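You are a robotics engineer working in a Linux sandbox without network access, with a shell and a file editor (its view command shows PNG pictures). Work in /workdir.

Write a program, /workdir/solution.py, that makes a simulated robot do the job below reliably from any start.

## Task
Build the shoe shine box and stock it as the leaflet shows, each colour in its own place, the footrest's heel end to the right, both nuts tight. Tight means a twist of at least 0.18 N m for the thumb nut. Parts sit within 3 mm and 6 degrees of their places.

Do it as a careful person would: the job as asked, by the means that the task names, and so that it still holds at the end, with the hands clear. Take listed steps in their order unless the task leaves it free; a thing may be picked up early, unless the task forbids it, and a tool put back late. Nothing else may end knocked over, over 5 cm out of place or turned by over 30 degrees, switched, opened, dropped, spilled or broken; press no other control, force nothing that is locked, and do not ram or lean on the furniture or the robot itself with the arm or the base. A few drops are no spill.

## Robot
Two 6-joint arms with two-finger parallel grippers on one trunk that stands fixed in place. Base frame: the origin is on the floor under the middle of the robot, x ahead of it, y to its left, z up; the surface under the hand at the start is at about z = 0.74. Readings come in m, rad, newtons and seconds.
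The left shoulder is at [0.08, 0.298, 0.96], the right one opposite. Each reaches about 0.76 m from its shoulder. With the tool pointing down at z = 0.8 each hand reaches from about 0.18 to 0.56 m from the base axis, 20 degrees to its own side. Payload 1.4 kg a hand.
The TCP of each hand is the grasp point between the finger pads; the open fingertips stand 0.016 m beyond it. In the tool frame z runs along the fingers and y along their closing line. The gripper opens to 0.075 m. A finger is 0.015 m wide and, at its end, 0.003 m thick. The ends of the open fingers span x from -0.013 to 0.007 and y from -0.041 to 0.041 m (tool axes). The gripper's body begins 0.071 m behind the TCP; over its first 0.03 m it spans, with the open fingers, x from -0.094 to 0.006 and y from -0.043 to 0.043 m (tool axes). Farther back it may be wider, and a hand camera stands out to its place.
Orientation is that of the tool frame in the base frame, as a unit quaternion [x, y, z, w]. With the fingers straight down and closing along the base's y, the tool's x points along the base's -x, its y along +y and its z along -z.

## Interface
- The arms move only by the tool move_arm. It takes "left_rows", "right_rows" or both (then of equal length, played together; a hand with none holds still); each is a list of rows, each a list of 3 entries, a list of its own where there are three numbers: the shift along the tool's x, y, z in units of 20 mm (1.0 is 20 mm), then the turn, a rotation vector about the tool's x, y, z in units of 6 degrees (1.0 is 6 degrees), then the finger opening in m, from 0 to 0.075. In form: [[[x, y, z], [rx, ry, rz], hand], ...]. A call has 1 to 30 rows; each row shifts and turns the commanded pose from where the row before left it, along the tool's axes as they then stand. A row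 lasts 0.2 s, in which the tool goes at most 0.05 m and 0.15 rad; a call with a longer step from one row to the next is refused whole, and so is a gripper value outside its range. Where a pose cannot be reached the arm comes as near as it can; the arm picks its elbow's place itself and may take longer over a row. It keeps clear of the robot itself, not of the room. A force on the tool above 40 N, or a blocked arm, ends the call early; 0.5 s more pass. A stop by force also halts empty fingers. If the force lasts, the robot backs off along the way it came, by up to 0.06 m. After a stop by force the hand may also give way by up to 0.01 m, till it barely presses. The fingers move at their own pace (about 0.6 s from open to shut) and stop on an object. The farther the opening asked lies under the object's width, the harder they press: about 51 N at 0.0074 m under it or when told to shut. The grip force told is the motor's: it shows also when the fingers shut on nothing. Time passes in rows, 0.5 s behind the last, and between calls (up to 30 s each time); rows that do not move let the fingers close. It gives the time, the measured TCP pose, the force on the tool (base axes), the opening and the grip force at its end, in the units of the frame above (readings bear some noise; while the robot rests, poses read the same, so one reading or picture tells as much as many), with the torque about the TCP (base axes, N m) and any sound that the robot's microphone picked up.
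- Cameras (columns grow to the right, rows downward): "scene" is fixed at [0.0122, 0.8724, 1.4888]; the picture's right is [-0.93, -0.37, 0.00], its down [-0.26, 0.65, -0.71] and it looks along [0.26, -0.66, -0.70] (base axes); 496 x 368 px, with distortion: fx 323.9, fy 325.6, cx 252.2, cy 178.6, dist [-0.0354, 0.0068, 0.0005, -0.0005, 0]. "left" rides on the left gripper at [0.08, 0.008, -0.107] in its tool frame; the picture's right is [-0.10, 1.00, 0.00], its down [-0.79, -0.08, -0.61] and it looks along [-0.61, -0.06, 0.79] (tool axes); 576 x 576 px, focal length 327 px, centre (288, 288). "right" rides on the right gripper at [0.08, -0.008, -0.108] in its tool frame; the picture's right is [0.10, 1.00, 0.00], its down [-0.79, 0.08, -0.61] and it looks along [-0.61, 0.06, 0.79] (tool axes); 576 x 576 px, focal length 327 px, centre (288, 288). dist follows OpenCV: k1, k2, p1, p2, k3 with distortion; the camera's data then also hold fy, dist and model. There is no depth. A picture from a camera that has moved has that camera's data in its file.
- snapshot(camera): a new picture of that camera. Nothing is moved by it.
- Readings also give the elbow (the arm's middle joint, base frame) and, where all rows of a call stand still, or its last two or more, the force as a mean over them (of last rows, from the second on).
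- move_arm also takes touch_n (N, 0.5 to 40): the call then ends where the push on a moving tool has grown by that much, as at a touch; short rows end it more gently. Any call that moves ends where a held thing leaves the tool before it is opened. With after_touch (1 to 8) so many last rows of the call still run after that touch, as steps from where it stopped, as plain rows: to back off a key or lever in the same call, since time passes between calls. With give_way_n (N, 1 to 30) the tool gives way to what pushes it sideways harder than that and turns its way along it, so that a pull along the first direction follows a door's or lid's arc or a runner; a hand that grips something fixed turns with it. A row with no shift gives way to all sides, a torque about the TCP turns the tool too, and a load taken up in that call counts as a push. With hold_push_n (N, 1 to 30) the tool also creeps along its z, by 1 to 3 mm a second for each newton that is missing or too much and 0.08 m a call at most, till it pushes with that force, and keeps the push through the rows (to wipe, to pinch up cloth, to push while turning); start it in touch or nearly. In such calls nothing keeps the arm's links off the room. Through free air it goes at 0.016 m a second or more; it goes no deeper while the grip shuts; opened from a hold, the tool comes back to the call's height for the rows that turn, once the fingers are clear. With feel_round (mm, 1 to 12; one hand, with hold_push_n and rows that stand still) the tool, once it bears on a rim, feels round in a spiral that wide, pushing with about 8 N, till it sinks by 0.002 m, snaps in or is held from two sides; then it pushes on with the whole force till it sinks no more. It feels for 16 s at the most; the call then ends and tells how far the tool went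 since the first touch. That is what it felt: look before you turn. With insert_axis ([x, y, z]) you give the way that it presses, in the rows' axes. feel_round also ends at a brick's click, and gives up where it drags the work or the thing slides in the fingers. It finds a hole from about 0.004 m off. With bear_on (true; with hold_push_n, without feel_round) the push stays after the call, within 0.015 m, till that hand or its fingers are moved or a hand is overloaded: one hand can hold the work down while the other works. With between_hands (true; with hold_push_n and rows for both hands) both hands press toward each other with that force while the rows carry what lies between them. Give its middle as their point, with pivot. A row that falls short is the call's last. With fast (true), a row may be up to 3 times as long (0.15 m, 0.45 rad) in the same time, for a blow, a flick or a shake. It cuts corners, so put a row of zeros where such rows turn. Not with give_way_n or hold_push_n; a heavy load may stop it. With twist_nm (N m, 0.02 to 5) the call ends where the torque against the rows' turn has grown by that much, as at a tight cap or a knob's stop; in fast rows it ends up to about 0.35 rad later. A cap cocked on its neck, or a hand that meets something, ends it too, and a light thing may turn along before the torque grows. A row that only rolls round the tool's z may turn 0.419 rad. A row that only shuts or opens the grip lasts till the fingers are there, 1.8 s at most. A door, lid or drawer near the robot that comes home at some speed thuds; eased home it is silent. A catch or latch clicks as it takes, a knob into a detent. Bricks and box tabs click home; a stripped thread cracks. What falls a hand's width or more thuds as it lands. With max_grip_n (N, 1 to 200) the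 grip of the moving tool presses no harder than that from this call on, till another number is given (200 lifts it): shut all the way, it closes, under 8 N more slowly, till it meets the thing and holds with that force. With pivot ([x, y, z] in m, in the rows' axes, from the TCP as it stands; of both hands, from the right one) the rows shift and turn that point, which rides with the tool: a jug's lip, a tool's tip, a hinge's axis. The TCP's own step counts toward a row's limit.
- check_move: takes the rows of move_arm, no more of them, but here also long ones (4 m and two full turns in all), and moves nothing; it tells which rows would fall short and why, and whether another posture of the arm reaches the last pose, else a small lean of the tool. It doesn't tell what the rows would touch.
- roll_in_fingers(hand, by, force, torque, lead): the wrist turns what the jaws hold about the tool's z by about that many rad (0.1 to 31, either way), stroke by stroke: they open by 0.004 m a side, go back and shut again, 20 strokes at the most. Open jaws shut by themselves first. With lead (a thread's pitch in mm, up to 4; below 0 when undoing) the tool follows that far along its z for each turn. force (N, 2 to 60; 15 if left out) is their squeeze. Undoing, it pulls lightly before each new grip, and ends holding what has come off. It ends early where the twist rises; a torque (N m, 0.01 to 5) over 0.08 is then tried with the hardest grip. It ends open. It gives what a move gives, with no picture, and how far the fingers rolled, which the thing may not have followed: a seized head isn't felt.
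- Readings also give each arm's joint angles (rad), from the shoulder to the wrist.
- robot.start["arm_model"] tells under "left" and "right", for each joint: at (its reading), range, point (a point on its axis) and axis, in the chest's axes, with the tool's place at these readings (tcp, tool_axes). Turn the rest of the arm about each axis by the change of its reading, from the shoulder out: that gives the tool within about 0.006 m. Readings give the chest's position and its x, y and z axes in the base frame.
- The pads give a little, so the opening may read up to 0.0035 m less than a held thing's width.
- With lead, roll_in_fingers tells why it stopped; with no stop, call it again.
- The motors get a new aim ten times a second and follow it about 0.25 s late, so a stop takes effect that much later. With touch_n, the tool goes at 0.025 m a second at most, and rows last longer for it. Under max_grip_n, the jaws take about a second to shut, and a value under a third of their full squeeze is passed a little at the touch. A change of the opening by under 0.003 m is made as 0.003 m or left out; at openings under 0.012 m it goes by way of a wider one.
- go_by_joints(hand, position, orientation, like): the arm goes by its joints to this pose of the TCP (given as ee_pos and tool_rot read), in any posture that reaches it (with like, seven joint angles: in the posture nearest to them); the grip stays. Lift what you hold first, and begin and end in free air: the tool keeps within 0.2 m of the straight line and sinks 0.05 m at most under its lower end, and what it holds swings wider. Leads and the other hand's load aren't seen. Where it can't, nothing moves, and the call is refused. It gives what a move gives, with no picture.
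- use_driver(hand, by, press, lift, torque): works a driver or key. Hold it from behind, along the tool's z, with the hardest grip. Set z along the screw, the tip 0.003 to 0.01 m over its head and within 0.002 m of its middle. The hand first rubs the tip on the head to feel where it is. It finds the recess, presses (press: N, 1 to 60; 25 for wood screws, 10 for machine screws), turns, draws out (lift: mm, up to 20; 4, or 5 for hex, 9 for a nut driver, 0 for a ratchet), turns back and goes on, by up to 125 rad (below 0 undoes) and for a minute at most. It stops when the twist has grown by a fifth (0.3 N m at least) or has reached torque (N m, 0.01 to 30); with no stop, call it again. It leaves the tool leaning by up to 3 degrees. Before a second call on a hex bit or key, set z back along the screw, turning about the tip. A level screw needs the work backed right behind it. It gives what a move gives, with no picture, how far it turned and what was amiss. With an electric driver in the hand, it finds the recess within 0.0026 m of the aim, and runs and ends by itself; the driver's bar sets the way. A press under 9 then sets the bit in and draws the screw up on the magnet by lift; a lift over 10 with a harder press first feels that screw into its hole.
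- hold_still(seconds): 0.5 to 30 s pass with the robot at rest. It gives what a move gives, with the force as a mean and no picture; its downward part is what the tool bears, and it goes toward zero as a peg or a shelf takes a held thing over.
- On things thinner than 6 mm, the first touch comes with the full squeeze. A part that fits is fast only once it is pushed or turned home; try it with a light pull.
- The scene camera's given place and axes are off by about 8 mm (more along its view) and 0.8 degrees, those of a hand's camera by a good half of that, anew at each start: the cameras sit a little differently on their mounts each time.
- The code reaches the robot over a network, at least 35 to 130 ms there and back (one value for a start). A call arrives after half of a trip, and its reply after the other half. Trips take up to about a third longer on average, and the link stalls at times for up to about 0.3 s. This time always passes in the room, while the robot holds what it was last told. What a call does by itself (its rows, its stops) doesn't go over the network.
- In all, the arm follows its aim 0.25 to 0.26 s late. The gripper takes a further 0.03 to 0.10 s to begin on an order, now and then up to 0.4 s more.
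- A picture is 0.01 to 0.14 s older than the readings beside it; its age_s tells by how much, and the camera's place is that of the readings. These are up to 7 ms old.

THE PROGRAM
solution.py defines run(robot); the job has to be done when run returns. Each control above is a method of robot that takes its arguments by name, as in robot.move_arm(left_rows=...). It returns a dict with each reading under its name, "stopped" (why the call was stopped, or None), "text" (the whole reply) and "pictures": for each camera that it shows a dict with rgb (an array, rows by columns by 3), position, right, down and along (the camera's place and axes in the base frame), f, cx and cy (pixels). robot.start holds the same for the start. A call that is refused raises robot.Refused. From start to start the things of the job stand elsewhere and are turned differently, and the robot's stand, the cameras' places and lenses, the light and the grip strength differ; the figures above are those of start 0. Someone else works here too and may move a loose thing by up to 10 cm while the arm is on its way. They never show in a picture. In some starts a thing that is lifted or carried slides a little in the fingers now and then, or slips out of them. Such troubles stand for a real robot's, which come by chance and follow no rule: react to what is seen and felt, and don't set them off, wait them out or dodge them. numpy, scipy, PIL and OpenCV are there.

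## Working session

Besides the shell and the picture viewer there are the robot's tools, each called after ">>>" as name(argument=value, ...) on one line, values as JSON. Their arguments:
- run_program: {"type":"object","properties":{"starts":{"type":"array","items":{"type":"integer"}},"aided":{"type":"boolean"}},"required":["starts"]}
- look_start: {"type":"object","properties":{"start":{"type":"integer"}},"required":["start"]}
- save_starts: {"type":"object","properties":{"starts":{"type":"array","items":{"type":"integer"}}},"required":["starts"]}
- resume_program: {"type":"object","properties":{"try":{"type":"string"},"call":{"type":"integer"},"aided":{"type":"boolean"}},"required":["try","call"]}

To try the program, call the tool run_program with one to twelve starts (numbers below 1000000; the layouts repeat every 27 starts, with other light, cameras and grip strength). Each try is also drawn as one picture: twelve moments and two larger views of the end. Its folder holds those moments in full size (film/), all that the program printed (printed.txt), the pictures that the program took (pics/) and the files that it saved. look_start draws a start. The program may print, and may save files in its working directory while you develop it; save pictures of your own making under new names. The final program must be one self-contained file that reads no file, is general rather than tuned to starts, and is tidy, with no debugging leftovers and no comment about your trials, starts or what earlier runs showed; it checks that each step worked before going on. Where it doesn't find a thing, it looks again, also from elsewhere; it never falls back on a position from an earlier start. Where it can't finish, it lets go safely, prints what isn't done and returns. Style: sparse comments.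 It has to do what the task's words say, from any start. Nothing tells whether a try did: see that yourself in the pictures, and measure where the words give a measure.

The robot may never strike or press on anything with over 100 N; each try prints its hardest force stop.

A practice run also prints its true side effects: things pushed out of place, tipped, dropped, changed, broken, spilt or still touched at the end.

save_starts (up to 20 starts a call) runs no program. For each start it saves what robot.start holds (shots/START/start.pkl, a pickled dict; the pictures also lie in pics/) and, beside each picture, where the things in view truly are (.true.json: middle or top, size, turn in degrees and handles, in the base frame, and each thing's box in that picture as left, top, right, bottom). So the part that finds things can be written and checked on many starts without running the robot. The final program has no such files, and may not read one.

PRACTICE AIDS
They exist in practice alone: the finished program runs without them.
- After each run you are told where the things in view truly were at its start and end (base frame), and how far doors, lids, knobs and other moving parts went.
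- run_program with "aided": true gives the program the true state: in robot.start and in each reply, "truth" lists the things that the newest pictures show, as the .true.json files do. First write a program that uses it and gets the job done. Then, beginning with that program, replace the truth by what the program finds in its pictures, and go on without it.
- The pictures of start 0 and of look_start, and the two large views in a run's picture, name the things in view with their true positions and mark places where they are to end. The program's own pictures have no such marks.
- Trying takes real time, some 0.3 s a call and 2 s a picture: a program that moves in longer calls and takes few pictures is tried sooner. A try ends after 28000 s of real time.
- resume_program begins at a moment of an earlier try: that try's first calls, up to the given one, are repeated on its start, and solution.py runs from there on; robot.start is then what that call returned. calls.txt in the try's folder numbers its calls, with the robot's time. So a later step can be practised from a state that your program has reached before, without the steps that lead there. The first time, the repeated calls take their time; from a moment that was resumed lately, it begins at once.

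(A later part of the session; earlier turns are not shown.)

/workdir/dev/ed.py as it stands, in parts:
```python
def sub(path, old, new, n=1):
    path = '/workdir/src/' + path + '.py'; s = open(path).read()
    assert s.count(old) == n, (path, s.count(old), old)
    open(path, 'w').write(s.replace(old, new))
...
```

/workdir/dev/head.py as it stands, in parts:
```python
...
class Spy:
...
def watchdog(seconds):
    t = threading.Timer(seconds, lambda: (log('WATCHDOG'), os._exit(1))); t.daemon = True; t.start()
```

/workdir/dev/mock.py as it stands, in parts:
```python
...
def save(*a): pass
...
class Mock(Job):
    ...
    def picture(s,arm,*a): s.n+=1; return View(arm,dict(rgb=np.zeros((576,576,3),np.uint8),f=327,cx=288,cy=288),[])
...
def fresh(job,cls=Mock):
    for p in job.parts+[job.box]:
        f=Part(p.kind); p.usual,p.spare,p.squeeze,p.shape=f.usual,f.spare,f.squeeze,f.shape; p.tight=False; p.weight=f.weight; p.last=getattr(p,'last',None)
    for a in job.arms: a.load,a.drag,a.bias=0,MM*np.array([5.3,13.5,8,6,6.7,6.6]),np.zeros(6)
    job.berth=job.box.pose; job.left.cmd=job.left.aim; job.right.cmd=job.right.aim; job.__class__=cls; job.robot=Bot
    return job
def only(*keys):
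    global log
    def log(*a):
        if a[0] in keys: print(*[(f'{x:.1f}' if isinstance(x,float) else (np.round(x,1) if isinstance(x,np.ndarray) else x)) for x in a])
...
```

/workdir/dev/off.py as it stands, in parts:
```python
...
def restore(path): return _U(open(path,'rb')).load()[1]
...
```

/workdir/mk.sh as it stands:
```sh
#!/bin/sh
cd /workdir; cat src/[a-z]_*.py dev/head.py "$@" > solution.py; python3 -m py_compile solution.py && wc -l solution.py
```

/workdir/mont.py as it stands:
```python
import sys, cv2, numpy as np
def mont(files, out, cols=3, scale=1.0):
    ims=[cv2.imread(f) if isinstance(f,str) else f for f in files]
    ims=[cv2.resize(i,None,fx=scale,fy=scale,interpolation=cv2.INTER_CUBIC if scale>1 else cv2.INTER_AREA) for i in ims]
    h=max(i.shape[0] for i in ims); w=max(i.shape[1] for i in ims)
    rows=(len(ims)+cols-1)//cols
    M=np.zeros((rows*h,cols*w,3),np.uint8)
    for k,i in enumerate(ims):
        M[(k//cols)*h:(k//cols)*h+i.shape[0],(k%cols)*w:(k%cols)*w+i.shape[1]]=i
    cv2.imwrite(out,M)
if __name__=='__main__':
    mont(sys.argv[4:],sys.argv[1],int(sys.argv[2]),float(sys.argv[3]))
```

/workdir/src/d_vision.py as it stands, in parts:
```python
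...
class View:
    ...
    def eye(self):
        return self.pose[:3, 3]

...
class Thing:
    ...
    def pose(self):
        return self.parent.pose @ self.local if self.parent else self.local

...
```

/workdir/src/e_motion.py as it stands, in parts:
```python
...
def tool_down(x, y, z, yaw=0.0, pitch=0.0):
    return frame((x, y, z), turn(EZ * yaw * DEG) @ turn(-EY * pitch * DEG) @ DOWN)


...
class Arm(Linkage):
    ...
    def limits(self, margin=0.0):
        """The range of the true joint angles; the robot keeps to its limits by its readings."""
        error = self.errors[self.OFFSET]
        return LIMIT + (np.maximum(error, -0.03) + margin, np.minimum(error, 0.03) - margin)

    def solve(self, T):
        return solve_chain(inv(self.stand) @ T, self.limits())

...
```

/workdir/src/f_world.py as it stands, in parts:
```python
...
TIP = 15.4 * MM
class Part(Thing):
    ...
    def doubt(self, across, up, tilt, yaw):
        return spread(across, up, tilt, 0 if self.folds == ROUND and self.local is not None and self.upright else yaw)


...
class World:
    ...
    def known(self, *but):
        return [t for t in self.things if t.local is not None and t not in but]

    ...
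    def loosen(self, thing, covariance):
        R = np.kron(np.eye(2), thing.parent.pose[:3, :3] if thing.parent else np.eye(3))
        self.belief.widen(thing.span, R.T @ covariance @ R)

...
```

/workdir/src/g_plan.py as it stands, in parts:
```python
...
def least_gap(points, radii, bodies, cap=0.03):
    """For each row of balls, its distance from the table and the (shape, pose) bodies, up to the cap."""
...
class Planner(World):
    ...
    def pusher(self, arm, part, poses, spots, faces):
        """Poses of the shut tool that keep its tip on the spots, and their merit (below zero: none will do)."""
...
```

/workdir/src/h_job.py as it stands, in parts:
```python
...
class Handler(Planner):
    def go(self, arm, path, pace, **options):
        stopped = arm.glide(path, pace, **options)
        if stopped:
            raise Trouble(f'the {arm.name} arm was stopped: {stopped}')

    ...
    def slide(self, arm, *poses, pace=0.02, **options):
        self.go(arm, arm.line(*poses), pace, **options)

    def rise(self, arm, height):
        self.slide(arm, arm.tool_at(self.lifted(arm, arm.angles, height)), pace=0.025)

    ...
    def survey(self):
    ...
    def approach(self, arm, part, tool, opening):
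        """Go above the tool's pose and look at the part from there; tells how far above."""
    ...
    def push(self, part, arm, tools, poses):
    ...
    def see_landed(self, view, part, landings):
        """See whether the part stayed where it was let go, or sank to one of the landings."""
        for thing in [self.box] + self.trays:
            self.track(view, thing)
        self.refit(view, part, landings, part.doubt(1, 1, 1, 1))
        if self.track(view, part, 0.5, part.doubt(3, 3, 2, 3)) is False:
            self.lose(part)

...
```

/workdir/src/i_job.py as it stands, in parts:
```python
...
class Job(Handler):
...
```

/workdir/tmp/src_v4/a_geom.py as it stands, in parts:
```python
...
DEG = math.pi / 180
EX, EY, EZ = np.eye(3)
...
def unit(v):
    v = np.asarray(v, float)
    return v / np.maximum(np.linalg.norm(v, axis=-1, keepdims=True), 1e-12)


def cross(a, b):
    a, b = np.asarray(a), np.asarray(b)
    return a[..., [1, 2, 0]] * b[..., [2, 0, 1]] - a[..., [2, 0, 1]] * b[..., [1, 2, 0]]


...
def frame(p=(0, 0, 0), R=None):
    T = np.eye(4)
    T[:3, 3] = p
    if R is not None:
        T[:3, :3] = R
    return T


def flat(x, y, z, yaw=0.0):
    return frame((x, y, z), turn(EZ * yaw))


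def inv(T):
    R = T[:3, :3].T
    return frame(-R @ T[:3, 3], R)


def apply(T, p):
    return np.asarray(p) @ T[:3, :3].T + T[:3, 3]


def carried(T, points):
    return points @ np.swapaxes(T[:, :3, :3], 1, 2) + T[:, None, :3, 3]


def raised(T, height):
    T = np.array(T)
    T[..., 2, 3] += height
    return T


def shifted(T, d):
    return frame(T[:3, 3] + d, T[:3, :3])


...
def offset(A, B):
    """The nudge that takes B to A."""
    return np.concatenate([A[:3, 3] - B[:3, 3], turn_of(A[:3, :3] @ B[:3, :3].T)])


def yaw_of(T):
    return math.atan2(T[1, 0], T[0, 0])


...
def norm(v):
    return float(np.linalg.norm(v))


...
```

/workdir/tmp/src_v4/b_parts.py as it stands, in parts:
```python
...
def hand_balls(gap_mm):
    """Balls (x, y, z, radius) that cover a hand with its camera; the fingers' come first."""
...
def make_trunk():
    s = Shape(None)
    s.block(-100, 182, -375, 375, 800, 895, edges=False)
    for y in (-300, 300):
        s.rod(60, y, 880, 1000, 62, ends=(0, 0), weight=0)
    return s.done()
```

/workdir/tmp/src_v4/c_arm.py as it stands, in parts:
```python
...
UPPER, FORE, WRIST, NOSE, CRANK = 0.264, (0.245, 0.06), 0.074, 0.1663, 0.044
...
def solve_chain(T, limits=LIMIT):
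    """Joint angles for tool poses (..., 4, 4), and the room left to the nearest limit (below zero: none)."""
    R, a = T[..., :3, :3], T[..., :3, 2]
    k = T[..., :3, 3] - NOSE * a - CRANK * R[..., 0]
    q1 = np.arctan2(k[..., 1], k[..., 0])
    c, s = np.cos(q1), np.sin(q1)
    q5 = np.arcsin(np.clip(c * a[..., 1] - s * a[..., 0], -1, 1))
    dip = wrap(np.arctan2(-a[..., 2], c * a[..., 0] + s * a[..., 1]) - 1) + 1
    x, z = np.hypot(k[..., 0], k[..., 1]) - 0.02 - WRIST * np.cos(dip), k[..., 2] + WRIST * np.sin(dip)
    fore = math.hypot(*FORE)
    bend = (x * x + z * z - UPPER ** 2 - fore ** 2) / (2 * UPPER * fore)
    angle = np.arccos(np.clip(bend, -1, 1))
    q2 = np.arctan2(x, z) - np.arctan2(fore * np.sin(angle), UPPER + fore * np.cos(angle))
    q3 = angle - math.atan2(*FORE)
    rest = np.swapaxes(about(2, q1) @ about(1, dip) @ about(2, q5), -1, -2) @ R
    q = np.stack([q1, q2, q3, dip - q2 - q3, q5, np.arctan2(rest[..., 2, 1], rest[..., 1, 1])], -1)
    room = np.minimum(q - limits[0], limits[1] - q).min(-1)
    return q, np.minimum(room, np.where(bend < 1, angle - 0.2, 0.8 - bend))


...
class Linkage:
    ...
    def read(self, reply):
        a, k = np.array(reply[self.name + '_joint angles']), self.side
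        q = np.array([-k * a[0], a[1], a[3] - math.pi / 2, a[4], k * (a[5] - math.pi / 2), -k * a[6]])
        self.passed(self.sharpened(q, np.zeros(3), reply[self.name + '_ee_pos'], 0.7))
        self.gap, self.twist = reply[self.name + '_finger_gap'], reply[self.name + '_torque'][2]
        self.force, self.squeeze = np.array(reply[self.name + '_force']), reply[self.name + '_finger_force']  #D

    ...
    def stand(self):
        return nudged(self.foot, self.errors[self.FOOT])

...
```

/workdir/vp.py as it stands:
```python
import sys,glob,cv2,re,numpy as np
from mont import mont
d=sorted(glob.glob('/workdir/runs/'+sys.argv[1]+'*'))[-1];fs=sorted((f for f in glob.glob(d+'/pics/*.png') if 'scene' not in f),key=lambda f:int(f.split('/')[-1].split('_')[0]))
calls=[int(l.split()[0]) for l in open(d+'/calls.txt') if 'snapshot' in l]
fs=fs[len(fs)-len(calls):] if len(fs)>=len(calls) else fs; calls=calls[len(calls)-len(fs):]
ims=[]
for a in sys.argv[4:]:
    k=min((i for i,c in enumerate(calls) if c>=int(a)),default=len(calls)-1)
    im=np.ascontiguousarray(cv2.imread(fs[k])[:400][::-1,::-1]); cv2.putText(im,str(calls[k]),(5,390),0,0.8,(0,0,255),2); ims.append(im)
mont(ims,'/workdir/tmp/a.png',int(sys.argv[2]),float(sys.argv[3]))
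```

>>> run_program(starts=[0,5])

```text
start 0: the program ran to its end; ended at 131 s after 51 calls; force stops 0; side effects: none; picture: runs/025_start0/film.png
truly, at the start (base frame, m): shine box middle [0.364, 0.207, 0.76], turned -73.0 degrees; long divider middle [0.256, 0.623, 0.761], turned -164.0 degrees; short divider middle [0.196, 0.559, 0.761], turned -74.0 degrees; upright middle [0.311, 0.54, 0.814], turned -74.0 degrees; short divider middle [0.34, 0.6, 0.761], turned -74.0 degrees; upright middle [0.392, 0.563, 0.814], turned -74.0 degrees; footrest middle [0.303, 0.454, 0.767], turned 16.0 degrees; cream jar middle [0.354, -0.172, 0.767], turned -118.0 degrees; cream jar middle [0.296, -0.029, 0.767], turned 8.0 degrees; cream jar middle [0.368, -0.241, 0.767], turned -68.0 degrees; cream jar middle [0.316, -0.082, 0.767], turned -162.0 degrees; dauber middle [0.291, -0.201, 0.785], turned 102.0 degrees; dauber middle [0.271, -0.103, 0.785], turned 102.0 degrees; shine brush middle [0.473, -0.117, 0.768], turned 40.0 degrees; shine brush middle [0.452, -0.206, 0.768], turned 12.0 degrees; shine brush middle [0.4, -0.023, 0.768], turned 2.0 degrees
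truly, at the end (base frame, m): shine box middle [0.364, 0.207, 0.76], turned -73.0 degrees; long divider middle [0.256, 0.623, 0.761], turned -164.0 degrees; short divider middle [0.196, 0.559, 0.761], turned -74.0 degrees; upright middle [0.311, 0.54, 0.814], turned -74.0 degrees; short divider middle [0.34, 0.6, 0.761], turned -74.0 degrees; upright middle [0.392, 0.563, 0.814], turned -74.0 degrees; footrest middle [0.303, 0.454, 0.767], turned 16.0 degrees; cream jar middle [0.354, -0.172, 0.767], turned -118.0 degrees; cream jar middle [0.368, -0.241, 0.767], turned -68.0 degrees; cream jar middle [0.316, -0.082, 0.767], turned -162.0 degrees; dauber middle [0.291, -0.201, 0.785], turned 102.0 degrees; dauber middle [0.271, -0.103, 0.785], turned 102.0 degrees; shine brush middle [0.473, -0.117, 0.768], turned 40.0 degrees; shine brush middle [0.452, -0.206, 0.768], turned 12.0 degrees; shine brush middle [0.4, -0.023, 0.768], turned 2.0 degrees; lace box middle [0.742, -0.072, 0.772], turned -73.0 degrees
fit 0.8739796762661269 99 blue carton [ 0.7 -0.1  0.7] 105.2317916272438
at [  2.9   1.1   7.6  -0.1 -20.5   3.8] [ 0.7 -0.1  0.7] 105.02337496921498
gap 0.0 29.6
gap 0.0 28.9
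gap 0.0 29.8
moved [ 4.7  9.9 -0.2 -2.1  2.2 33.7]
fit -1.0 0 blue carton [ 0.7 -0.1  0.7] 106.95623595846394

start 5: the program ran to its end; ended at 151 s after 72 calls; force stops 0; side effects: none; picture: runs/025_start5/film.png
truly, at the start (base frame, m): shine box middle [0.482, -0.023, 0.76], turned -81.0 degrees; long divider middle [0.379, 0.417, 0.761], turned -169.0 degrees; short divider middle [0.314, 0.359, 0.761], turned -79.0 degrees; upright middle [0.426, 0.329, 0.814], turned -79.0 degrees; short divider middle [0.461, 0.387, 0.761], turned -79.0 degrees; upright middle [0.51, 0.345, 0.814], turned -79.0 degrees; footrest middle [0.412, 0.245, 0.767], turned 11.0 degrees; cream jar middle [0.421, -0.396, 0.767], turned -123.0 degrees; cream jar middle [0.404, -0.257, 0.767], turned -98.0 degrees; cream jar middle [0.43, -0.465, 0.767], turned -73.0 degrees; cream jar middle [0.413, -0.327, 0.767], turned -48.0 degrees; dauber middle [0.357, -0.419, 0.785], turned 97.0 degrees; dauber middle [0.348, -0.259, 0.783], turned -133.0 degrees; shine brush middle [0.594, -0.334, 0.768], turned -106.0 degrees; shine brush middle [0.516, -0.437, 0.768], turned 7.0 degrees; shine brush middle [0.494, -0.263, 0.768], turned 7.0 degrees
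truly, at the end (base frame, m): shine box middle [0.482, -0.023, 0.76], turned -81.0 degrees; long divider middle [0.379, 0.417, 0.761], turned -169.0 degrees; short divider middle [0.314, 0.359, 0.761], turned -79.0 degrees; upright middle [0.426, 0.329, 0.814], turned -79.0 degrees; short divider middle [0.461, 0.387, 0.761], turned -79.0 degrees; upright middle [0.51, 0.345, 0.814], turned -79.0 degrees; footrest middle [0.412, 0.245, 0.767], turned 11.0 degrees; cream jar middle [0.421, -0.396, 0.767], turned -123.0 degrees; cream jar middle [0.404, -0.257, 0.767], turned -98.0 degrees; cream jar middle [0.43, -0.465, 0.767], turned -73.0 degrees; cream jar middle [0.413, -0.327, 0.767], turned -48.0 degrees; dauber middle [0.357, -0.419, 0.785], turned 97.0 degrees; dauber middle [0.348, -0.259, 0.783], turned -133.0 degrees; shine brush middle [0.594, -0.334, 0.768], turned -106.0 degrees; shine brush middle [0.516, -0.437, 0.768], turned 7.0 degrees; shine brush middle [0.494, -0.263, 0.768], turned 7.0 degrees
fit 1.2600000000000002 20 blue carton [ 0.7 -0.3  0.7] 105.82822808170235
at [ 2.  -0.   1.2  0.3 -4.7  1.1] [ 0.7 -0.3  0.7] 104.693732254257
gap 0.0 0.3
gap 0.0 0.1
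gap 0.0 0.0
moved [ 16.6 -12.2  -0.    5.3   2.3 -62.3]
fit 1.2600000000000002 22 blue carton [ 0.7 -0.3  0.7] 101.12496704421797
at [ 0.5 -0.4  3.3 -0.7 -4.9 -1.8] [ 0.7 -0.3  0.7] 101.31162912115836
gap 0.0 0.2
gap 0.0 0.1
gap 0.0 0.1
moved [ 13.4 -10.    0.   -1.1  -3.7 -34. ]
fit 1.2316219823037393 33 blue carton [ 0.8 -0.3  0.7] 99.36376372974675
at [-0.2 -0.8  1.9  1.3 -0.7 -1.2] [ 0.8 -0.3  0.7] 99.20362237329041
gap 0.0 21.1
gap 0.0 18.9
gap 0.0 19.8
moved [ 10.  -10.7  -0.1  -0.3  -0.8 -42.9]
```

```bash
cd /workdir && cat > tmp/pinch.py <<'EOF'
def topper(self, arm, part, spots):
    balls = hand_balls(0)
    tips, rest = balls[balls[:, 2] > 0.012], balls[:, 2] < 0.008
    heading = math.atan2(*(spots[0] - arm.stand[:3, 3])[1::-1]) / DEG
    options = np.array(list(itertools.product(range(-20, 21, 10), (35, 45, 55, 62, 68, 72, 75), (0, -45, 45, -80, 80))))
    tools = np.array([[tool_down(0, 0, 0, heading + yaw, tilt) @ flat(0, 0, -TIP, roll * DEG)] * len(spots) for yaw, tilt, roll in options])
    proud = (-(tips[:, :3] - TIP * EZ) @ tools[:, 0, 2, :3].T + tips[:, 3:]).max(0)
    tools[..., :3, 3] += spots + proud[:, None, None] * EZ
    room = np.minimum(arm.solve(tools)[1].min(1), arm.solve(raised(tools[:, 0], -0.012))[1])
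    free = np.where(room > 0.04, 0.004, -1)
    bodies = [(t.shape, t.pose) for t in self.known(part)] + [(make_trunk(), np.eye(4))]
    for k in range(0, len(spots), 2):
        if (ok := free > 0).any():
            points = carried(tools[ok, k], balls[:, :3])
            free[ok] = np.min([free[ok], least_gap(points, balls[:, 3], bodies, 0.008) - 0.004], 0)
    free = np.minimum(free, least_gap(carried(tools[:, 0], balls[rest, :3]), balls[rest, 3], [(part.shape, part.pose)], 0.004) + 0.0005)
    merit = np.where(free > 0, 1 + np.minimum(room, 0.25) + 60 * free - 0.001 * np.abs(options[:, 2]) - 0.002 * options[:, 1], -1)
    print('top', merit.max(), options[merit.argmax()])
    return merit.max(), tools[merit.argmax()]
def trial(job):
    arm = job.right
    part = max((p for p in job.parts if p.kind == 'carton' and p.local is not None), key=lambda p: p.pose[0, 3])
    for sink in (0.008, 0.016, 0.03):
        back = unit((arm.stand[:3, 3] - part.pose[:3, 3]) * (1, 1, 0))
        u, v = part.pose[:3, 0] * np.sign(part.pose[:3, 0] @ back), part.pose[:3, 1] * np.sign(part.pose[:3, 1] @ back)
        spot = part.pose[:3, 3] + 0.064 * EZ + 0.024 * u - 0.013 * v
        merit, tools = topper(job, arm, part, spot + np.outer(np.linspace(0, 0.018, 4), back))
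        if merit < 0: break
        before = part.pose
        hover = job.approach(arm, part, tools[0], 0)
        tools = frame(part.pose[:3, 3] - before[:3, 3]) @ tools
        before = part.pose
        job.slide(arm, raised(tools[0], 0.01))
        job.slide(arm, raised(tools[0], -sink), pace=0.008, learn=False)
        print('at', offset(arm.pose, tools[0]) * 1e3, part.pose[:3, 3] * 1e3, yaw_of(part.pose) / DEG, arm.force)
        job.picture(arm)
        job.go(arm, arm.solve(raised(tools[1:], -sink))[0], 0.006, learn=False)
        print('end', offset(arm.pose, tools[-1]) * 1e3, arm.force)
        job.picture(arm)
        job.rise(arm, hover)
        job.loosen(part, part.doubt(8, 0.5, 0.5, 6))
        job.see_landed(job.picture(arm), part, [shifted(before, d * back) for d in (0.018, 0)])
        if part.local is None: return
        print('moved', offset(part.pose, before) * 1e3)
    if norm((arm.stand[:3, 3] - part.pose[:3, 3])[:2]) > 0.735: return
    for _ in range(1):
        back = unit((arm.stand[:3, 3] - part.pose[:3, 3]) * (1, 1, 0))
        u, v = part.pose[:3, 0] * np.sign(part.pose[:3, 0] @ back), part.pose[:3, 1] * np.sign(part.pose[:3, 1] @ back)
        u, v = unit(u * (1, 1, 0)), unit(v * (1, 1, 0))
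        c = part.pose[:3, 3] + 0.032 * EZ
        spot, pivot = c + 0.024 * v - 0.027 * u, frame(c + 0.06 * u)
        moves = np.array([pivot @ flat(0, 0, 0, np.sign(cross(v, -u)[2]) * k * 6 * DEG) @ inv(pivot) for k in range(-1, 6)])
        poses = moves @ part.pose
        merit, tools = job.pusher(arm, part, poses, carried(moves, spot[None])[:, 0], moves[:, :3, :3] @ v)
        print('push', merit)
        if merit < 0: return
        before = part.pose
        job.push(part, arm, tools, poses[1:])
        print('tip z', apply(tools[0], TIP * EZ), 'wanted', offset(poses[-1], before) * 1e3, 'got', offset(part.pose, before) * 1e3)
def run(robot):
    watchdog(1200)
    job = Job(Spy(robot)); job.survey(); save('box', job); trial(job)
EOF
cat > tmp/t.py <<'EOF'
exec(open('/workdir/dev/mock.py').read())
exec(open('/workdir/tmp/pinch.py').read())
only()
for r in ('024_start4','024_start0','024_start11','024_start5'):
    job=fresh(restore(f'runs/{r}/box.pk'));print(r);job.right.force=0;trial(job)
EOF
export OMP_NUM_THREADS=1 OPENBLAS_NUM_THREADS=1; timeout 200 python3 tmp/t.py 2>&1 | grep -E "top|push|start|Error|line" ; ./mk.sh tmp/pinch.py
```

```text
024_start4
top 1.004084003187955 [-10  75  80]
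top 1.206989623815665 [-10  68  45]
top 1.3003145217049257 [-20  62  45]
push 0.3099274011461611
024_start0
top 1.3593603631144329 [-20  62   0]
top 1.366 [-20  62   0]
top 1.38 [-20  55   0]
push 0.9035737111527946
024_start11
top 1.38 [-10  55   0]
top 1.335 [-20  55 -45]
top 1.4 [-10  45   0]
push 0.6371333890175687
024_start5
top 1.355 [-20  45  45]
top 1.4 [-20  45   0]
top 1.4 [-20  45   0]
push -1.0
2739 solution.py
```

>>> run_program(starts=[0,4,11])

```text
start 0: the program ran to its end; ended at 158 s after 72 calls; force stops 0; side effects: none; picture: runs/026_start0/film.png
truly, at the start (base frame, m): shine box middle [0.364, 0.207, 0.76], turned -73.0 degrees; long divider middle [0.256, 0.623, 0.761], turned -164.0 degrees; short divider middle [0.196, 0.559, 0.761], turned -74.0 degrees; upright middle [0.311, 0.54, 0.814], turned -74.0 degrees; short divider middle [0.34, 0.6, 0.761], turned -74.0 degrees; upright middle [0.392, 0.563, 0.814], turned -74.0 degrees; footrest middle [0.303, 0.454, 0.767], turned 16.0 degrees; cream jar middle [0.354, -0.172, 0.767], turned -118.0 degrees; cream jar middle [0.296, -0.029, 0.767], turned 8.0 degrees; cream jar middle [0.368, -0.241, 0.767], turned -68.0 degrees; cream jar middle [0.316, -0.082, 0.767], turned -162.0 degrees; dauber middle [0.291, -0.201, 0.785], turned 102.0 degrees; dauber middle [0.271, -0.103, 0.785], turned 102.0 degrees; shine brush middle [0.473, -0.117, 0.768], turned 40.0 degrees; shine brush middle [0.452, -0.206, 0.768], turned 12.0 degrees; shine brush middle [0.4, -0.023, 0.768], turned 2.0 degrees
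truly, at the end (base frame, m): shine box middle [0.364, 0.207, 0.76], turned -73.0 degrees; long divider middle [0.256, 0.623, 0.761], turned -164.0 degrees; short divider middle [0.196, 0.559, 0.761], turned -74.0 degrees; upright middle [0.311, 0.54, 0.814], turned -74.0 degrees; short divider middle [0.34, 0.6, 0.761], turned -74.0 degrees; upright middle [0.392, 0.563, 0.814], turned -74.0 degrees; footrest middle [0.303, 0.454, 0.767], turned 16.0 degrees; cream jar middle [0.354, -0.172, 0.767], turned -118.0 degrees; cream jar middle [0.296, -0.029, 0.767], turned 8.0 degrees; cream jar middle [0.368, -0.241, 0.767], turned -68.0 degrees; cream jar middle [0.316, -0.082, 0.767], turned -162.0 degrees; dauber middle [0.291, -0.201, 0.785], turned 102.0 degrees; dauber middle [0.271, -0.103, 0.785], turned 102.0 degrees; shine brush middle [0.473, -0.117, 0.768], turned 40.0 degrees; shine brush middle [0.452, -0.206, 0.768], turned 12.0 degrees; shine brush middle [0.4, -0.023, 0.768], turned 2.0 degrees
top 1.313927394651401 [-20  68   0]
at [  3.3   0.7   1.6   6.8 -19.4  -2.9] [732.4 -73.7 739.3] 105.92914902981539 [-1.2 -1.  -0.6]
end [  4.7   0.6   0.8  12.2 -33.3  -2.4] [ 0.6 -0.4  0.8]
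moved [  0.6   2.2   0.2  -0.5  -5.  -13.3]
top 1.3409715383021452 [-10  62   0]
at [  6.    1.9   0.6  11.3 -36.   -2.7] [732.1 -71.2 739.5] 105.86849846897934 [-3.6 -1.7  0.3]
end [  7.8   2.8  -0.7  14.9 -49.1  -1. ] [-0.6 -0.4  1.1]
moved [ 0.5 -0.2 -0.  -1.1  4.4  1.2]
top 1.3551585664531745 [-10  62   0]
at [ 10.8   4.7  -2.1  25.8 -69.9   2.3] [732.6 -71.9 739.5] 106.00385852114383 [-5.1 -1.7  1.5]
end [ 13.1   4.7  -3.2  29.6 -84.5   0.2] [1.7 0.7 2.3]
moved [-14.6  -4.6  -0.    5.3 -12.1 -99.3]
push 0.9097378566280393
tip z [ 0.7 -0.1  0.8] wanted [  31.    -2.5    0.    -0.    -0.  -523.6] got [  33.6    1.4    0.     0.1    6.6 -415.1]

start 4: the program ran to its end; ended at 152 s after 67 calls; force stops 0; side effects: none; picture: runs/026_start4/film.png
truly, at the start (base frame, m): shine box middle [0.567, 0.048, 0.76], turned -86.0 degrees; long divider middle [0.512, 0.472, 0.761], turned 179.0 degrees; short divider middle [0.436, 0.428, 0.761], turned -91.0 degrees; upright middle [0.54, 0.377, 0.814], turned -91.0 degrees; short divider middle [0.586, 0.426, 0.761], turned -91.0 degrees; upright middle [0.625, 0.375, 0.814], turned -91.0 degrees; footrest middle [0.509, 0.297, 0.767], turned -1.0 degrees; cream jar middle [0.428, -0.324, 0.767], turned -131.0 degrees; cream jar middle [0.443, -0.186, 0.767], turned -8.0 degrees; cream jar middle [0.426, -0.394, 0.767], turned -81.0 degrees; cream jar middle [0.429, -0.254, 0.767], turned -56.0 degrees; dauber middle [0.36, -0.338, 0.785], turned 89.0 degrees; dauber middle [0.375, -0.173, 0.783], turned 108.0 degrees; shine brush middle [0.517, -0.291, 0.768], turned -1.0 degrees; shine brush middle [0.516, -0.379, 0.768], turned -1.0 degrees; shine brush middle [0.574, -0.215, 0.768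], turned 1.0 degrees
truly, at the end (base frame, m): shine box middle [0.567, 0.048, 0.76], turned -86.0 degrees; long divider middle [0.512, 0.472, 0.761], turned 179.0 degrees; short divider middle [0.436, 0.428, 0.761], turned -91.0 degrees; upright middle [0.54, 0.377, 0.814], turned -91.0 degrees; short divider middle [0.586, 0.426, 0.761], turned -91.0 degrees; upright middle [0.625, 0.375, 0.814], turned -91.0 degrees; footrest middle [0.509, 0.297, 0.767], turned -1.0 degrees; cream jar middle [0.428, -0.324, 0.767], turned -131.0 degrees; cream jar middle [0.443, -0.186, 0.767], turned -8.0 degrees; cream jar middle [0.429, -0.254, 0.767], turned -56.0 degrees; dauber middle [0.375, -0.173, 0.783], turned 108.0 degrees; shine brush middle [0.517, -0.291, 0.768], turned -1.0 degrees; shine brush middle [0.574, -0.215, 0.768], turned 1.0 degrees; lace box middle [0.626, -0.293, 0.776], turned -1.0 degrees; wipes box middle [0.809, -0.224, 0.772], turned -115.0 degrees; cleaner flask middle [0.625, -0.381, 0.785], turned -1.0 degrees
top 0.9546372259253443 [-10  75  80]
at [  2.5   1.7   7.2   4.7 -25.7   0.6] [ 820.5 -214.   741.3] 69.71670854644518 [-2.  -0.5  0.8]
end [  2.5  -2.6  -1.8   3.4 -30.7  -3.2] [-0.8 -0.3  0.6]
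moved [-4.2  3.3 -0.3 16.  15.  -8.9]
top 1.0068020084988103 [-10  75  80]
at [  4.8   0.4   2.9   6.8 -48.9  -1.2] [ 814.8 -208.5  742.9] 69.51113694556213 [-1.2 -0.3  2.2]
end [  3.9  -1.8  -4.5   5.6 -39.5  -3.7] [-4.9  0.1  1.6]
moved [  1.1  -2.9  -1.2   4.5  12.4 -31.6]
top 1.029079925965634 [ 10  75 -80]
at [  8.3   1.5   2.6   4.2 -77.5  -1.7] [ 814.7 -208.   743.4] 67.66530736537433 [0.2 0.6 1.5]
end [  7.   -3.2  -5.3   0.6 -78.9  -5.6] [-5.  -0.5  3.5]
moved [  0.5  -3.5  -1.1   3.4   5.4 -38.3]

start 11: the program crashed; ended at 183 s after 66 calls; force stops 0; side effects: none; picture: runs/026_start11/film.png
truly, at the start (base frame, m): shine box middle [0.465, 0.189, 0.76], turned -78.0 degrees; long divider middle [0.326, 0.599, 0.761], turned -163.0 degrees; short divider middle [0.268, 0.534, 0.761], turned -73.0 degrees; upright middle [0.383, 0.517, 0.814], turned -73.0 degrees; short divider middle [0.411, 0.578, 0.761], turned -73.0 degrees; upright middle [0.464, 0.542, 0.814], turned -73.0 degrees; footrest middle [0.378, 0.432, 0.767], turned 17.0 degrees; cream jar middle [0.442, -0.191, 0.767], turned -117.0 degrees; cream jar middle [0.374, -0.064, 0.767], turned -171.0 degrees; cream jar middle [0.457, -0.259, 0.767], turned -67.0 degrees; cream jar middle [0.427, -0.122, 0.767], turned -42.0 degrees; dauber middle [0.38, -0.22, 0.785], turned 103.0 degrees; dauber middle [0.358, -0.122, 0.785], turned 103.0 degrees; shine brush middle [0.521, -0.137, 0.768], turned 13.0 degrees; shine brush middle [0.54, -0.223, 0.768], turned 13.0 degrees; shine brush middle [0.502, -0.051, 0.768], turned 13.0 degrees
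truly, at the end (base frame, m): shine box middle [0.465, 0.189, 0.76], turned -78.0 degrees; long divider middle [0.326, 0.599, 0.761], turned -163.0 degrees; short divider middle [0.268, 0.534, 0.761], turned -73.0 degrees; upright middle [0.383, 0.517, 0.814], turned -73.0 degrees; short divider middle [0.411, 0.578, 0.761], turned -73.0 degrees; upright middle [0.464, 0.542, 0.814], turned -73.0 degrees; footrest middle [0.378, 0.432, 0.767], turned 17.0 degrees; cream jar middle [0.442, -0.191, 0.767], turned -117.0 degrees; cream jar middle [0.374, -0.064, 0.767], turned -171.0 degrees; cream jar middle [0.457, -0.259, 0.767], turned -67.0 degrees; cream jar middle [0.427, -0.122, 0.767], turned -42.0 degrees; dauber middle [0.38, -0.22, 0.785], turned 103.0 degrees; dauber middle [0.358, -0.122, 0.785], turned 103.0 degrees; shine brush middle [0.521, -0.137, 0.768], turned 13.0 degrees; shine brush middle [0.54, -0.223, 0.768], turned 13.0 degrees; shine brush middle [0.502, -0.051, 0.768], turned 13.0 degrees
Traceback (most recent call last):
  File "solution.py", line 2739, in run
    job = Job(Spy(robot)); job.survey(); save('box', job); trial(job)
                           ~~~~~~~~~~^^
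  File "solution.py", line 2017, in survey
    self.overlook(arm, patch(self.aisle, -0.15, 0.35, *sorted((0, 0.6 * arm.side))), views, 3)
    ~~~~~~~~~~~~~^^^^^^^^^^^^^^^^^^^^^^^^^^^^^^^^^^^^^^^^^^^^^^^^^^^^^^^^^^^^^^^^^^^^^^^^^^^^^
  File "solution.py", line 1991, in overlook
    self.travel(arm, self.lookout(arm, points, views, near), None if arm.held else OPEN)
    ~~~~~~~~~~~^^^^^^^^^^^^^^^^^^^^^^^^^^^^^^^^^^^^^^^^^^^^^^^^^^^^^^^^^^^^^^^^^^^^^^^^^
  File "solution.py", line 1975, in travel
    self.go(arm, self.route(arm, angles, max(arm.gap, opening or 0), wary), 0.034, opening=opening)
    ~~~~~~~^^^^^^^^^^^^^^^^^^^^^^^^^^^^^^^^^^^^^^^^^^^^^^^^^^^^^^^^^^^^^^^^^^^^^^^^^^^^^^^^^^^^^^^^
  File "solution.py", line 1972, in go
    raise Trouble(f'the {arm.name} arm was stopped: {stopped}')
<run_path>.Trouble: the right arm was stopped: stopped in row 14 (right hand): the arm was blocked (forearm on something outside); the commanded pose is now the measured one
```

```bash
cd /workdir && grep -n snapshot runs/026_start4/calls.txt | tail -8 | cut -c1-60; python3 vp.py 026_start4 4 0.6 59 63 65 67; cp tmp/a.png tmp/b.png; python3 vp.py 026_start0 4 0.6 59 62 64 66; python3 -c "
import cv2,numpy as np
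cv2.imwrite('tmp/a.png',np.vstack([cv2.imread('tmp/b.png'),cv2.imread('tmp/a.png')]))"; grep -n "leant\|blocked" runs/026_start11/log.txt | cut -c1-300
```

```text
50:50 123.4 s snapshot
53:53 128.1 s snapshot
55:55 130.9 s snapshot
57:57 132.9 s snapshot
60:60 142.1 s snapshot
63:63 146.6 s snapshot
65:65 150.0 s snapshot
67:67 152.0 s snapshot
210:[46]   said move_arm the right forearm leant on something, up to 25 N
212:[48]   said move_arm the right forearm leant on something, up to 12 N
237:[65]   said move_arm the right forearm leant on something, up to 40 N | hardest press of base, trunk or arm so far: 40 N | stops so far: 1 | stopped in row 14 (right hand): the arm was blocked (forearm on something outside); the commanded pose is now the measured one
238:[66]   said go_by_joints the right forearm leant on something, up to 11 N | hardest press of base, trunk or arm so far: 40 N | stops so far: 1
```

View /workdir/tmp/a.png

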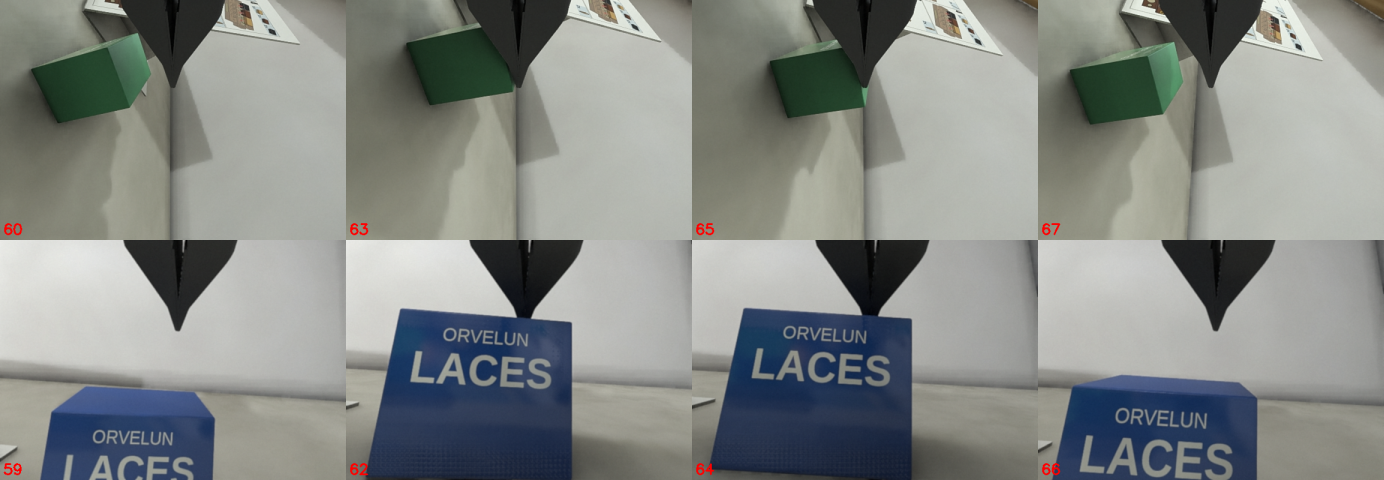

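```bash
cd /workdir && for d in runs/01[4-9]* runs/02[0-4]*; do grep -E "PLAN|gripped|in hand|TROUBLE" $d/log.txt 2>/dev/null | sed 's/  */ /g; s/\[ /[/g' | grep -A2 -E "PLAN.*\((-?[1-9][0-9]*, -?[0-9]+|0, -?[1-9][0-9]*)\)" | cut -c1-110 | sed "s|^|${d#runs/} |"; done | grep -v -- "--$" | head -70
```

```text
014_start26 [99] PLAN short divider 1.8 left [12.1 0. 31.5] 21.0 (5, 0) False
014_start26 [103] gripped 4.1 54.8 [-1.1 1.1 -0.3 8.9 4.1 3.4]
014_start26 [105] in hand [-3.2 -0.1 -3.7 4. -6.7 -2.4]
015_start26 [99] PLAN short divider 1.8 left [12.1 0. 31.5] 21.0 (5, 0) False
015_start26 [103] gripped 4.1 55.2 [-1.2 0.7 -1.4 5.5 4.1 3.7]
015_start26 [105] in hand [-0.6 0.5 -2.6 24.7 6.6 -7.3]
016_start14 [419] PLAN upright 1.5 right [-4.6 0. 102.6] 35.0 (5, 0) False
016_start14 [424] gripped 49.7 60.5 [-1.6 -0.3 -1.9 1.4 12.4 -2.6]
016_start14 [426] in hand [2. -0.2 2.1 -3.8 2.5 5. ]
016_start26 [106] PLAN short divider 1.7 left [12.1 0. 31.5] 21.0 (5, 0) False
016_start26 [110] gripped 4.1 55.2 [-0.1 -0.2 -1.1 2.4 3. 2.2]
016_start26 [112] in hand [2.9 -0.2 -1. 4. 51.1 2.1]
016_start26 [367] PLAN upright 1.9 right [0. 2.9 103.5] 21.0 (-5, 0) False
016_start26 [372] gripped 15.6 55.4 [-1.2 -2.6 -0. -14.2 4.7 9.8]
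016_start26 [374] in hand [-0.9 0.1 0. 18.4 -21.9 7.8]
017_start7 [104] PLAN footrest 1.7 left [-1. 0. 14.9] 7.0 (5, 0) False
017_start7 [108] gripped 50.0 54.2 [1.5 -0.2 0.9 -0.1 -4.8 -0.5]
017_start7 [110] in hand [1.3 -0.6 0.3 -57.8 3.7 7.9]
020_start14 [167] PLAN long divider 2.0 right [1.9 -0. 22.8] 14.0 (5, 0) False False
020_start14 [172] gripped 4.5 59.9 [-0.6 0.4 2.3 3.9 0.8 -0.9]
020_start14 [174] in hand [1.2 0.2 1.8 -10.4 8. 7. ]
020_start14 [257] PLAN short divider 1.6 left [-30.9 0. 30.5] 21.0 (5, 0) False False
020_start14 [262] gripped 4.1 59.6 [-0.7 1.2 0.9 5.1 -0.2 -1. ]
020_start14 [264] in hand [-1.1 -0. 0.7 4.4 14.2 1.8]
020_start14 [494] PLAN green carton -0.0 right [-34.1 0. 57.8] 62.0 (12, 0) [540. -400. 744.] False
020_start14 [499] gripped 49.9 12.4 [0.3 0.5 3.8 1.3 -2.1 1.5]
020_start14 [501] TROUBLE green carton the green carton has shifted in the fingers
020_start14 [817] PLAN flask 1.2 right [3.8 0. 61.1] 28.0 (12, 0) False False
020_start14 [822] gripped 50.8 28.7 [1.3 0.9 2.7 0.5 -8.6 1.8]
020_start14 [824] in hand [-2.2 -0.1 2.9 -0.7 17.8 -0.8]
020_start14 [929] PLAN upright 2.0 left [0. 0. 88.] 0.0 (5, 0) [460.2 132.9 751. ] False
020_start14 [935] gripped 49.3 59.9 [-2.4 -0.4 3.2 -1.2 10.4 -2.3]
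020_start14 [937] in hand [0.7 -0.2 3.2 -34.7 -2.7 0.6]
020_start14 [957] PLAN upright 1.6 right [-0. -4.6 86.6] 35.0 (-5, 0) False False
020_start14 [963] gripped 15.7 59.9 [0.8 -2.1 3.6 -19.9 -10.4 12.9]
020_start14 [965] in hand [2.7 0.3 2.5 15.7 10.8 3.2]
020_start18 [367] PLAN short divider 1.7 left [28. -0. 31.] 0.0 (5, 0) False False
020_start18 [373] gripped 4.2 60.0 [4. 2.8 3.6 7. -12.6 1.5]
020_start18 [375] in hand [-0.1 0.5 -0.4 15.1 63.2 -0.2]
020_start18 [503] PLAN short divider 1.9 left [14. 0. 30.9] 7.0 (5, 0) False False
020_start18 [506] TROUBLE short divider the short divider is not where it was
020_start18 [517] PLAN short divider 1.6 left [30.9 -0. 30.5] 21.0 (-5, 0) False False
020_start18 [521] gripped 4.2 59.6 [-1.5 -0.5 -0.4 2.2 2.2 0.1]
020_start18 [523] in hand [-4.5 0.3 -1.4 7.8 45.5 -8.3]
021_start1 [100] PLAN short divider 1.9 left [14. 0. 30.9] 5.0 7.0 (5, 0) False False
021_start1 [104] gripped 4.2 49.9 [0.7 1.5 0.5 6.8 1.5 1. ]
021_start1 [106] in hand [0.6 0.2 -0.7 4.1 -4.5 -1.6]
021_start1 [120] PLAN short divider 2.0 left [-14. 0. 30.9] 5.0 7.0 (5, 0) False False
021_start1 [124] gripped 4.9 50.4 [0.6 0.5 -0.3 5.3 3.2 -3.4]
021_start1 [126] in hand [0.5 0.1 -0.7 -11.2 -2.4 -1.6]
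021_start1 [149] PLAN short divider 1.1 left [-38.6 0. 29.6] 5.0 35.0 (5, 0) [560. 180. 740.] False
021_start1 [153] gripped 4.2 50.2 [0.9 1.1 2.3 7.6 -8.5 -3.3]
021_start1 [155] in hand [0.2 0.3 1.4 3.3 -28.1 -16.7]
021_start1 [293] PLAN upright 1.9 left [8.1 0. 37.3] 50.0 120.0 (5, 0) [372.2 107. 970. ] True
021_start1 [297] gripped 50.2 49.7 [-1.1 -0.8 0.5 -3.2 0.9 -3. ]
021_start1 [299] in hand [-1.1 -0.5 1.3 -64.4 -9.2 36.7]
021_start1 [313] PLAN upright 1.8 left [9.4 0. 70. ] 50.0 90.0 (-5, 0) [390.7 146.7 886.9] True
021_start1 [317] gripped 50.2 50.0 [0.1 0.1 -1.4 1.4 3.1 -0.6]
021_start1 [319] in hand [-0.3 0.3 -1. 31.5 -38.4 -20.4]
021_start2 [114] PLAN short divider 1.6 left [11.2 0. 30.1] 5.0 28.0 (5, 0) False False
021_start2 [119] gripped 4.3 51.2 [-0. 0.7 2.2 3.6 -1.8 -2.4]
021_start2 [121] in hand [-2.7 0.1 0.7 4.6 35.8 -0.1]
024_start0 [79] PLAN blue carton -0.1 right [-34.1 0. 51.8] 48.0 62.0 (12, -18) [520. 100. 740.] False
024_start0 [84] gripped 52.9 17.0 [2. 0.7 2.6 8.1 -16.9 4.8]
024_start0 [86] in hand [5.1 0.9 3. -32. -14.1 53.2]
024_start5 [49] PLAN blue carton -0.1 right [7.1 -0. 61.8] 48.0 62.0 (-12, 18) [540. 40. 740.] False
024_start5 [54] gripped 52.2 9.5 [0.9 0.9 1.1 -0.6 -5.7 -4.3]
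024_start5 [56] in hand [0.2 1.3 0.5 37.8 -140. -85.8]
024_start5 [64] PLAN blue carton 1.8 left [-1. 0. 49.9] 48.0 7.0 (-12, 0) False False
024_start5 [70] gripped 52.2 7.9 [1.6 0.1 3.9 -3.7 -7.1 1.6]
```

```bash
cd /workdir && cat dev/ed.py; cat > tmp/e.py <<'EOF'
exec(open('/workdir/dev/ed.py').read())
sub('c_arm',"""    angle = np.arccos(np.clip(bend, -1, 1))
""","""    wanted = np.arccos(np.clip(bend, -1, 1))
    angle = np.maximum(wanted, limits[0][2] + math.atan2(*FORE))
""")
sub('c_arm',"np.where(bend < 1, angle - 0.2,","np.where(bend < 1, wanted - 0.2,")
EOF
grep -n "find upright" runs/026_start11/log.txt | sed 's/  */ /g' | cut -c1-140 | head -30; grep -n snapshot runs/026_start11/calls.txt | cut -d: -f1 | tr '\n' ' '
```

```text
def sub(path, old, new, n=1):
    path = '/workdir/src/' + path + '.py'; s = open(path).read()
    assert s.count(old) == n, (path, s.count(old), old)
    open(path, 'w').write(s.replace(old, new))
def cut(path, start, end, new):
    path = '/workdir/src/' + path + '.py'; s = open(path).read()
    assert s.count(start) == 1, (path, s.count(start), start)
    i = s.index(start); j = len(s) if end is None else s.index(end, i + 1)
    open(path, 'w').write(s[:i] + new + s[j:])
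154:[38] find upright 0.27 q 0.30 n 613 tint 0.67 m 0.20 [483.2 566.6 744.4] [ 0. -0. 1.] 177.6
155:[38] find upright 0.27 q 0.28 n 607 tint 0.33 m 0.11 [231. 527.4 744.9] [0. 0. 1.] 108.0
156:[38] find upright 0.27 q 0.22 n 715 tint 0.37 m 0.09 [263.4 527.5 746.8] [ 0. -0. 1.] 74.2
157:[38] find upright 0.26 q 0.19 n 781 tint 0.30 m 0.07 [375.3 618.7 745.2] [ 0. -0. 1.] 106.6
158:[38] find upright 0.25 q 0.20 n 781 tint 0.26 m 0.06 [327.5 604.5 746.3] [-0. -0. 1.] 111.2
159:[38] find upright 0.24 q 0.24 n 744 tint 0.34 m 0.09 [283.3 541.3 747.6] [-0. -0. 1.] 106.5
160:[38] find upright 0.23 q 0.22 n 718 tint 0.47 m 0.11 [396.5 566.2 746.8] [-0. 0. 1.] 107.7
163:[38] find upright 0.27 q 0.30 n 613 tint 0.67 m 0.20 [483.2 566.6 744.4] [ 0. -0. 1.] 177.6
164:[38] find upright 0.27 q 0.28 n 607 tint 0.33 m 0.11 [231. 527.4 744.9] [0. 0. 1.] 108.0
165:[38] find upright 0.27 q 0.22 n 715 tint 0.37 m 0.09 [263.4 527.5 746.8] [ 0. -0. 1.] 74.2
166:[38] find upright 0.26 q 0.19 n 781 tint 0.30 m 0.07 [375.3 618.7 745.2] [ 0. -0. 1.] 106.6
167:[38] find upright 0.25 q 0.20 n 781 tint 0.26 m 0.06 [327.5 604.5 746.3] [-0. -0. 1.] 111.2
168:[38] find upright 0.24 q 0.24 n 744 tint 0.34 m 0.09 [283.3 541.3 747.6] [-0. -0. 1.] 106.5
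169:[38] find upright 0.23 q 0.22 n 718 tint 0.47 m 0.11 [396.5 566.2 746.8] [-0. 0. 1.] 107.7
190:[38] find upright 0.28 q 0.32 n 562 tint 0.74 m 0.23 [476.5 563.2 744.5] [-0. -0. 1.] -164.3
191:[38] find upright 0.20 q 0.27 n 669 tint 0.71 m 0.18 [399.8 533. 747.2] [-0. 0. 1.] -173.7
192:[38] find upright 0.20 q 0.27 n 512 tint 0.48 m 0.13 [491.3 579.1 743.2] [-0. -0. 1.] 21.7
193:[38] find upright 0.19 q 0.27 n 701 tint 0.77 m 0.19 [364. 529. 746.1] [-0. -0. 1.] 13.9
194:[38] find upright 0.18 q 0.35 n 558 tint 0.82 m 0.26 [456.8 538.3 747.7] [ 0. -0. 1.] 142.9
195:[38] find upright 0.17 q 0.32 n 546 tint 0.71 m 0.21 [474.1 533.2 743.3] [ 0. -0. 1.] 153.4
196:[38] find upright 0.17 q 0.27 n 688 tint 0.54 m 0.15 [372.8 493.6 746.4] [-0. -0. 1.] 13.7
197:[38] find upright 0.28 q 0.32 n 562 tint 0.74 m 0.23 [476.5 563.2 744.5] [-0. -0. 1.] -164.3
198:[38] find upright 0.20 q 0.27 n 669 tint 0.71 m 0.18 [399.8 533. 747.2] [-0. 0. 1.] -173.7
199:[38] find upright 0.20 q 0.27 n 512 tint 0.48 m 0.13 [491.3 579.1 743.2] [-0. -0. 1.] 21.7
200:[38] find upright 0.19 q 0.27 n 701 tint 0.77 m 0.19 [364. 529. 746.1] [-0. -0. 1.] 13.9
201:[38] find upright 0.18 q 0.35 n 558 tint 0.82 m 0.26 [456.8 538.3 747.7] [ 0. -0. 1.] 142.9
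202:[38] find upright 0.17 q 0.32 n 546 tint 0.71 m 0.21 [474.1 533.2 743.3] [ 0. -0. 1.] 153.4
203:[38] find upright 0.17 q 0.27 n 688 tint 0.54 m 0.15 [372.8 493.6 746.4] [-0. -0. 1.] 13.7
215:[52] find upright 0.32 q 0.73 n 611 tint 0.96 m 0.65 [465.1 540.8 746.2] [-0. -0. 1.] 106.9
216:[52] find upright 0.19 q 0.26 n 670 tint 0.73 m 0.18 [399.6 534.6 746.4] [-0. -0. 1.] -173.6
5 7 9 11 14 16 18 20 22 24 26 28 31 33 36 38 40 42 44 47 49 52 55 57 59 62 64 
```

```bash
cd /workdir && python3 vp.py 026_start11 4 0.6 5 7 9 11 31 33 35 37; sed -n 95,128p src/b_parts.py; grep -n "def evidence" -A28 src/d_vision.py
```

```text
    s.rod(0, 0, 111, 136.8, 2.95, ends=(0, 0), weight=0.8)
    s.ring(0, 0, STUD[2] / MM, 2, weight=1.3)
    return s.done()


def make_footrest():
    s = Shape('walnut', 4.0)
    s.block(-168, 168, -25, 25, 0, 12)
    s.step = 2.0
    for x in (-153.3, 153.3):
        s.ring(x, 0, 12, 4)
    s.paint, s.step = 'black', 4.0
    arc = np.linspace(-90, 90, 11) * DEG
    heel = [(60.5, -21)] + [(105 + 20.3 * math.cos(a), 21 * math.sin(a)) for a in arc] + [(60.5, 21)]
    half = [(19.9, 13), (17.7, 17.9), (13, 20.2), (-70.3, 24), (-120, 13), (-123.9, 10.7), (-125.3, 6.5)]
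    for pad, z in ((heel, 25.7), (half + [(x, -y) for x, y in half[::-1]], 19.8)):
        s.path(pad + pad[:1], z)
        s.path(pad + pad[:1], 12, 0.5)
        s.solid([(x, y, h) for x, y in pad for h in (12, z)])
    return s.done()


def make_nut():
    s = Shape('brass', 2.0)
    s.rod(0, 0, 0.4, 11.6, 12.85, ends=(0, 0), weight=0.5)
    for z, face, weight in ((0, -1, 0.4), (12, 1, 1)):
        s.ring(0, 0, z, 12.55, face, weight=weight)
        s.ring(0, 0, z, 3.1, face)
    return s.done()


def make_jar():
    s = Shape(None)
    s.rod(0, 0, 0, 31, 19.8, 0.5, ends=(0.6, 0))
152:    def evidence(self, thing, known):
153-        """Per pixel, the logarithm of its likeness to the thing's paints times a weight, and that weight."""
154-        weight, like = self.open_air.copy(), self.likeness(*thing.paints)
155-        for other in (t for t in known if t.paints):
156-            mask = np.zeros(weight.shape, np.uint8)
157-            for hull in other.shape.hulls:
158-                x = (apply(other.pose, hull) - self.eye) @ self.pose[:3, :3]
159-                if x[:, 2].min() > 0.02:
160-                    corners = cv2.convexHull(np.rint(x[:, :2] / x[:, 2:] * self.f + self.centre).astype(np.int32))
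161-                    cv2.fillConvexPoly(mask, corners, 1)
162-                    cv2.polylines(mask, [corners], True, 1, 3)
163-            inside = mask > 0
164-            own = np.max([paint_table(p) for p in other.paints], axis=0)[self.cells[inside]]
165-            weight[inside] *= 1 - np.minimum(1, 2.5 * own)
166-        return np.dstack([np.log(0.2 + cv2.GaussianBlur(like, (0, 0), 1.2)) * weight, weight])
167-
168-    def on_plane(self, image, corner, cell, size):
169-        """The image as it falls on a grid in the xy plane of the corner's frame."""
170-        K = np.array([[self.f, 0, self.centre[0]], [0, self.f, self.centre[1]], [0, 0, 1]])
171-        H = K @ self.pose[:3, :3].T @ np.c_[corner[:3, :2] * cell, corner[:3, 3] - self.eye]
172-        return cv2.warpPerspective(image, H, size, flags=cv2.INTER_LINEAR | cv2.WARP_INVERSE_MAP)
173-
174-    def patches(self, shape, pose, bodies):
175-        """For each paint of a shape, the pixels that should show it."""
176-        uv = self.project(apply(pose, np.vstack(shape.hulls)))
177-        lo, hi = np.clip([uv.min(0), uv.max(0)], 4, self.size - 5).astype(int)
178-        step = int(math.sqrt(np.prod(hi - lo) / 500)) + 1
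179-        uv = np.mgrid[lo[0]:hi[0]:step, lo[1]:hi[1]:step].reshape(2, -1).T
180-        if not len(uv):
```

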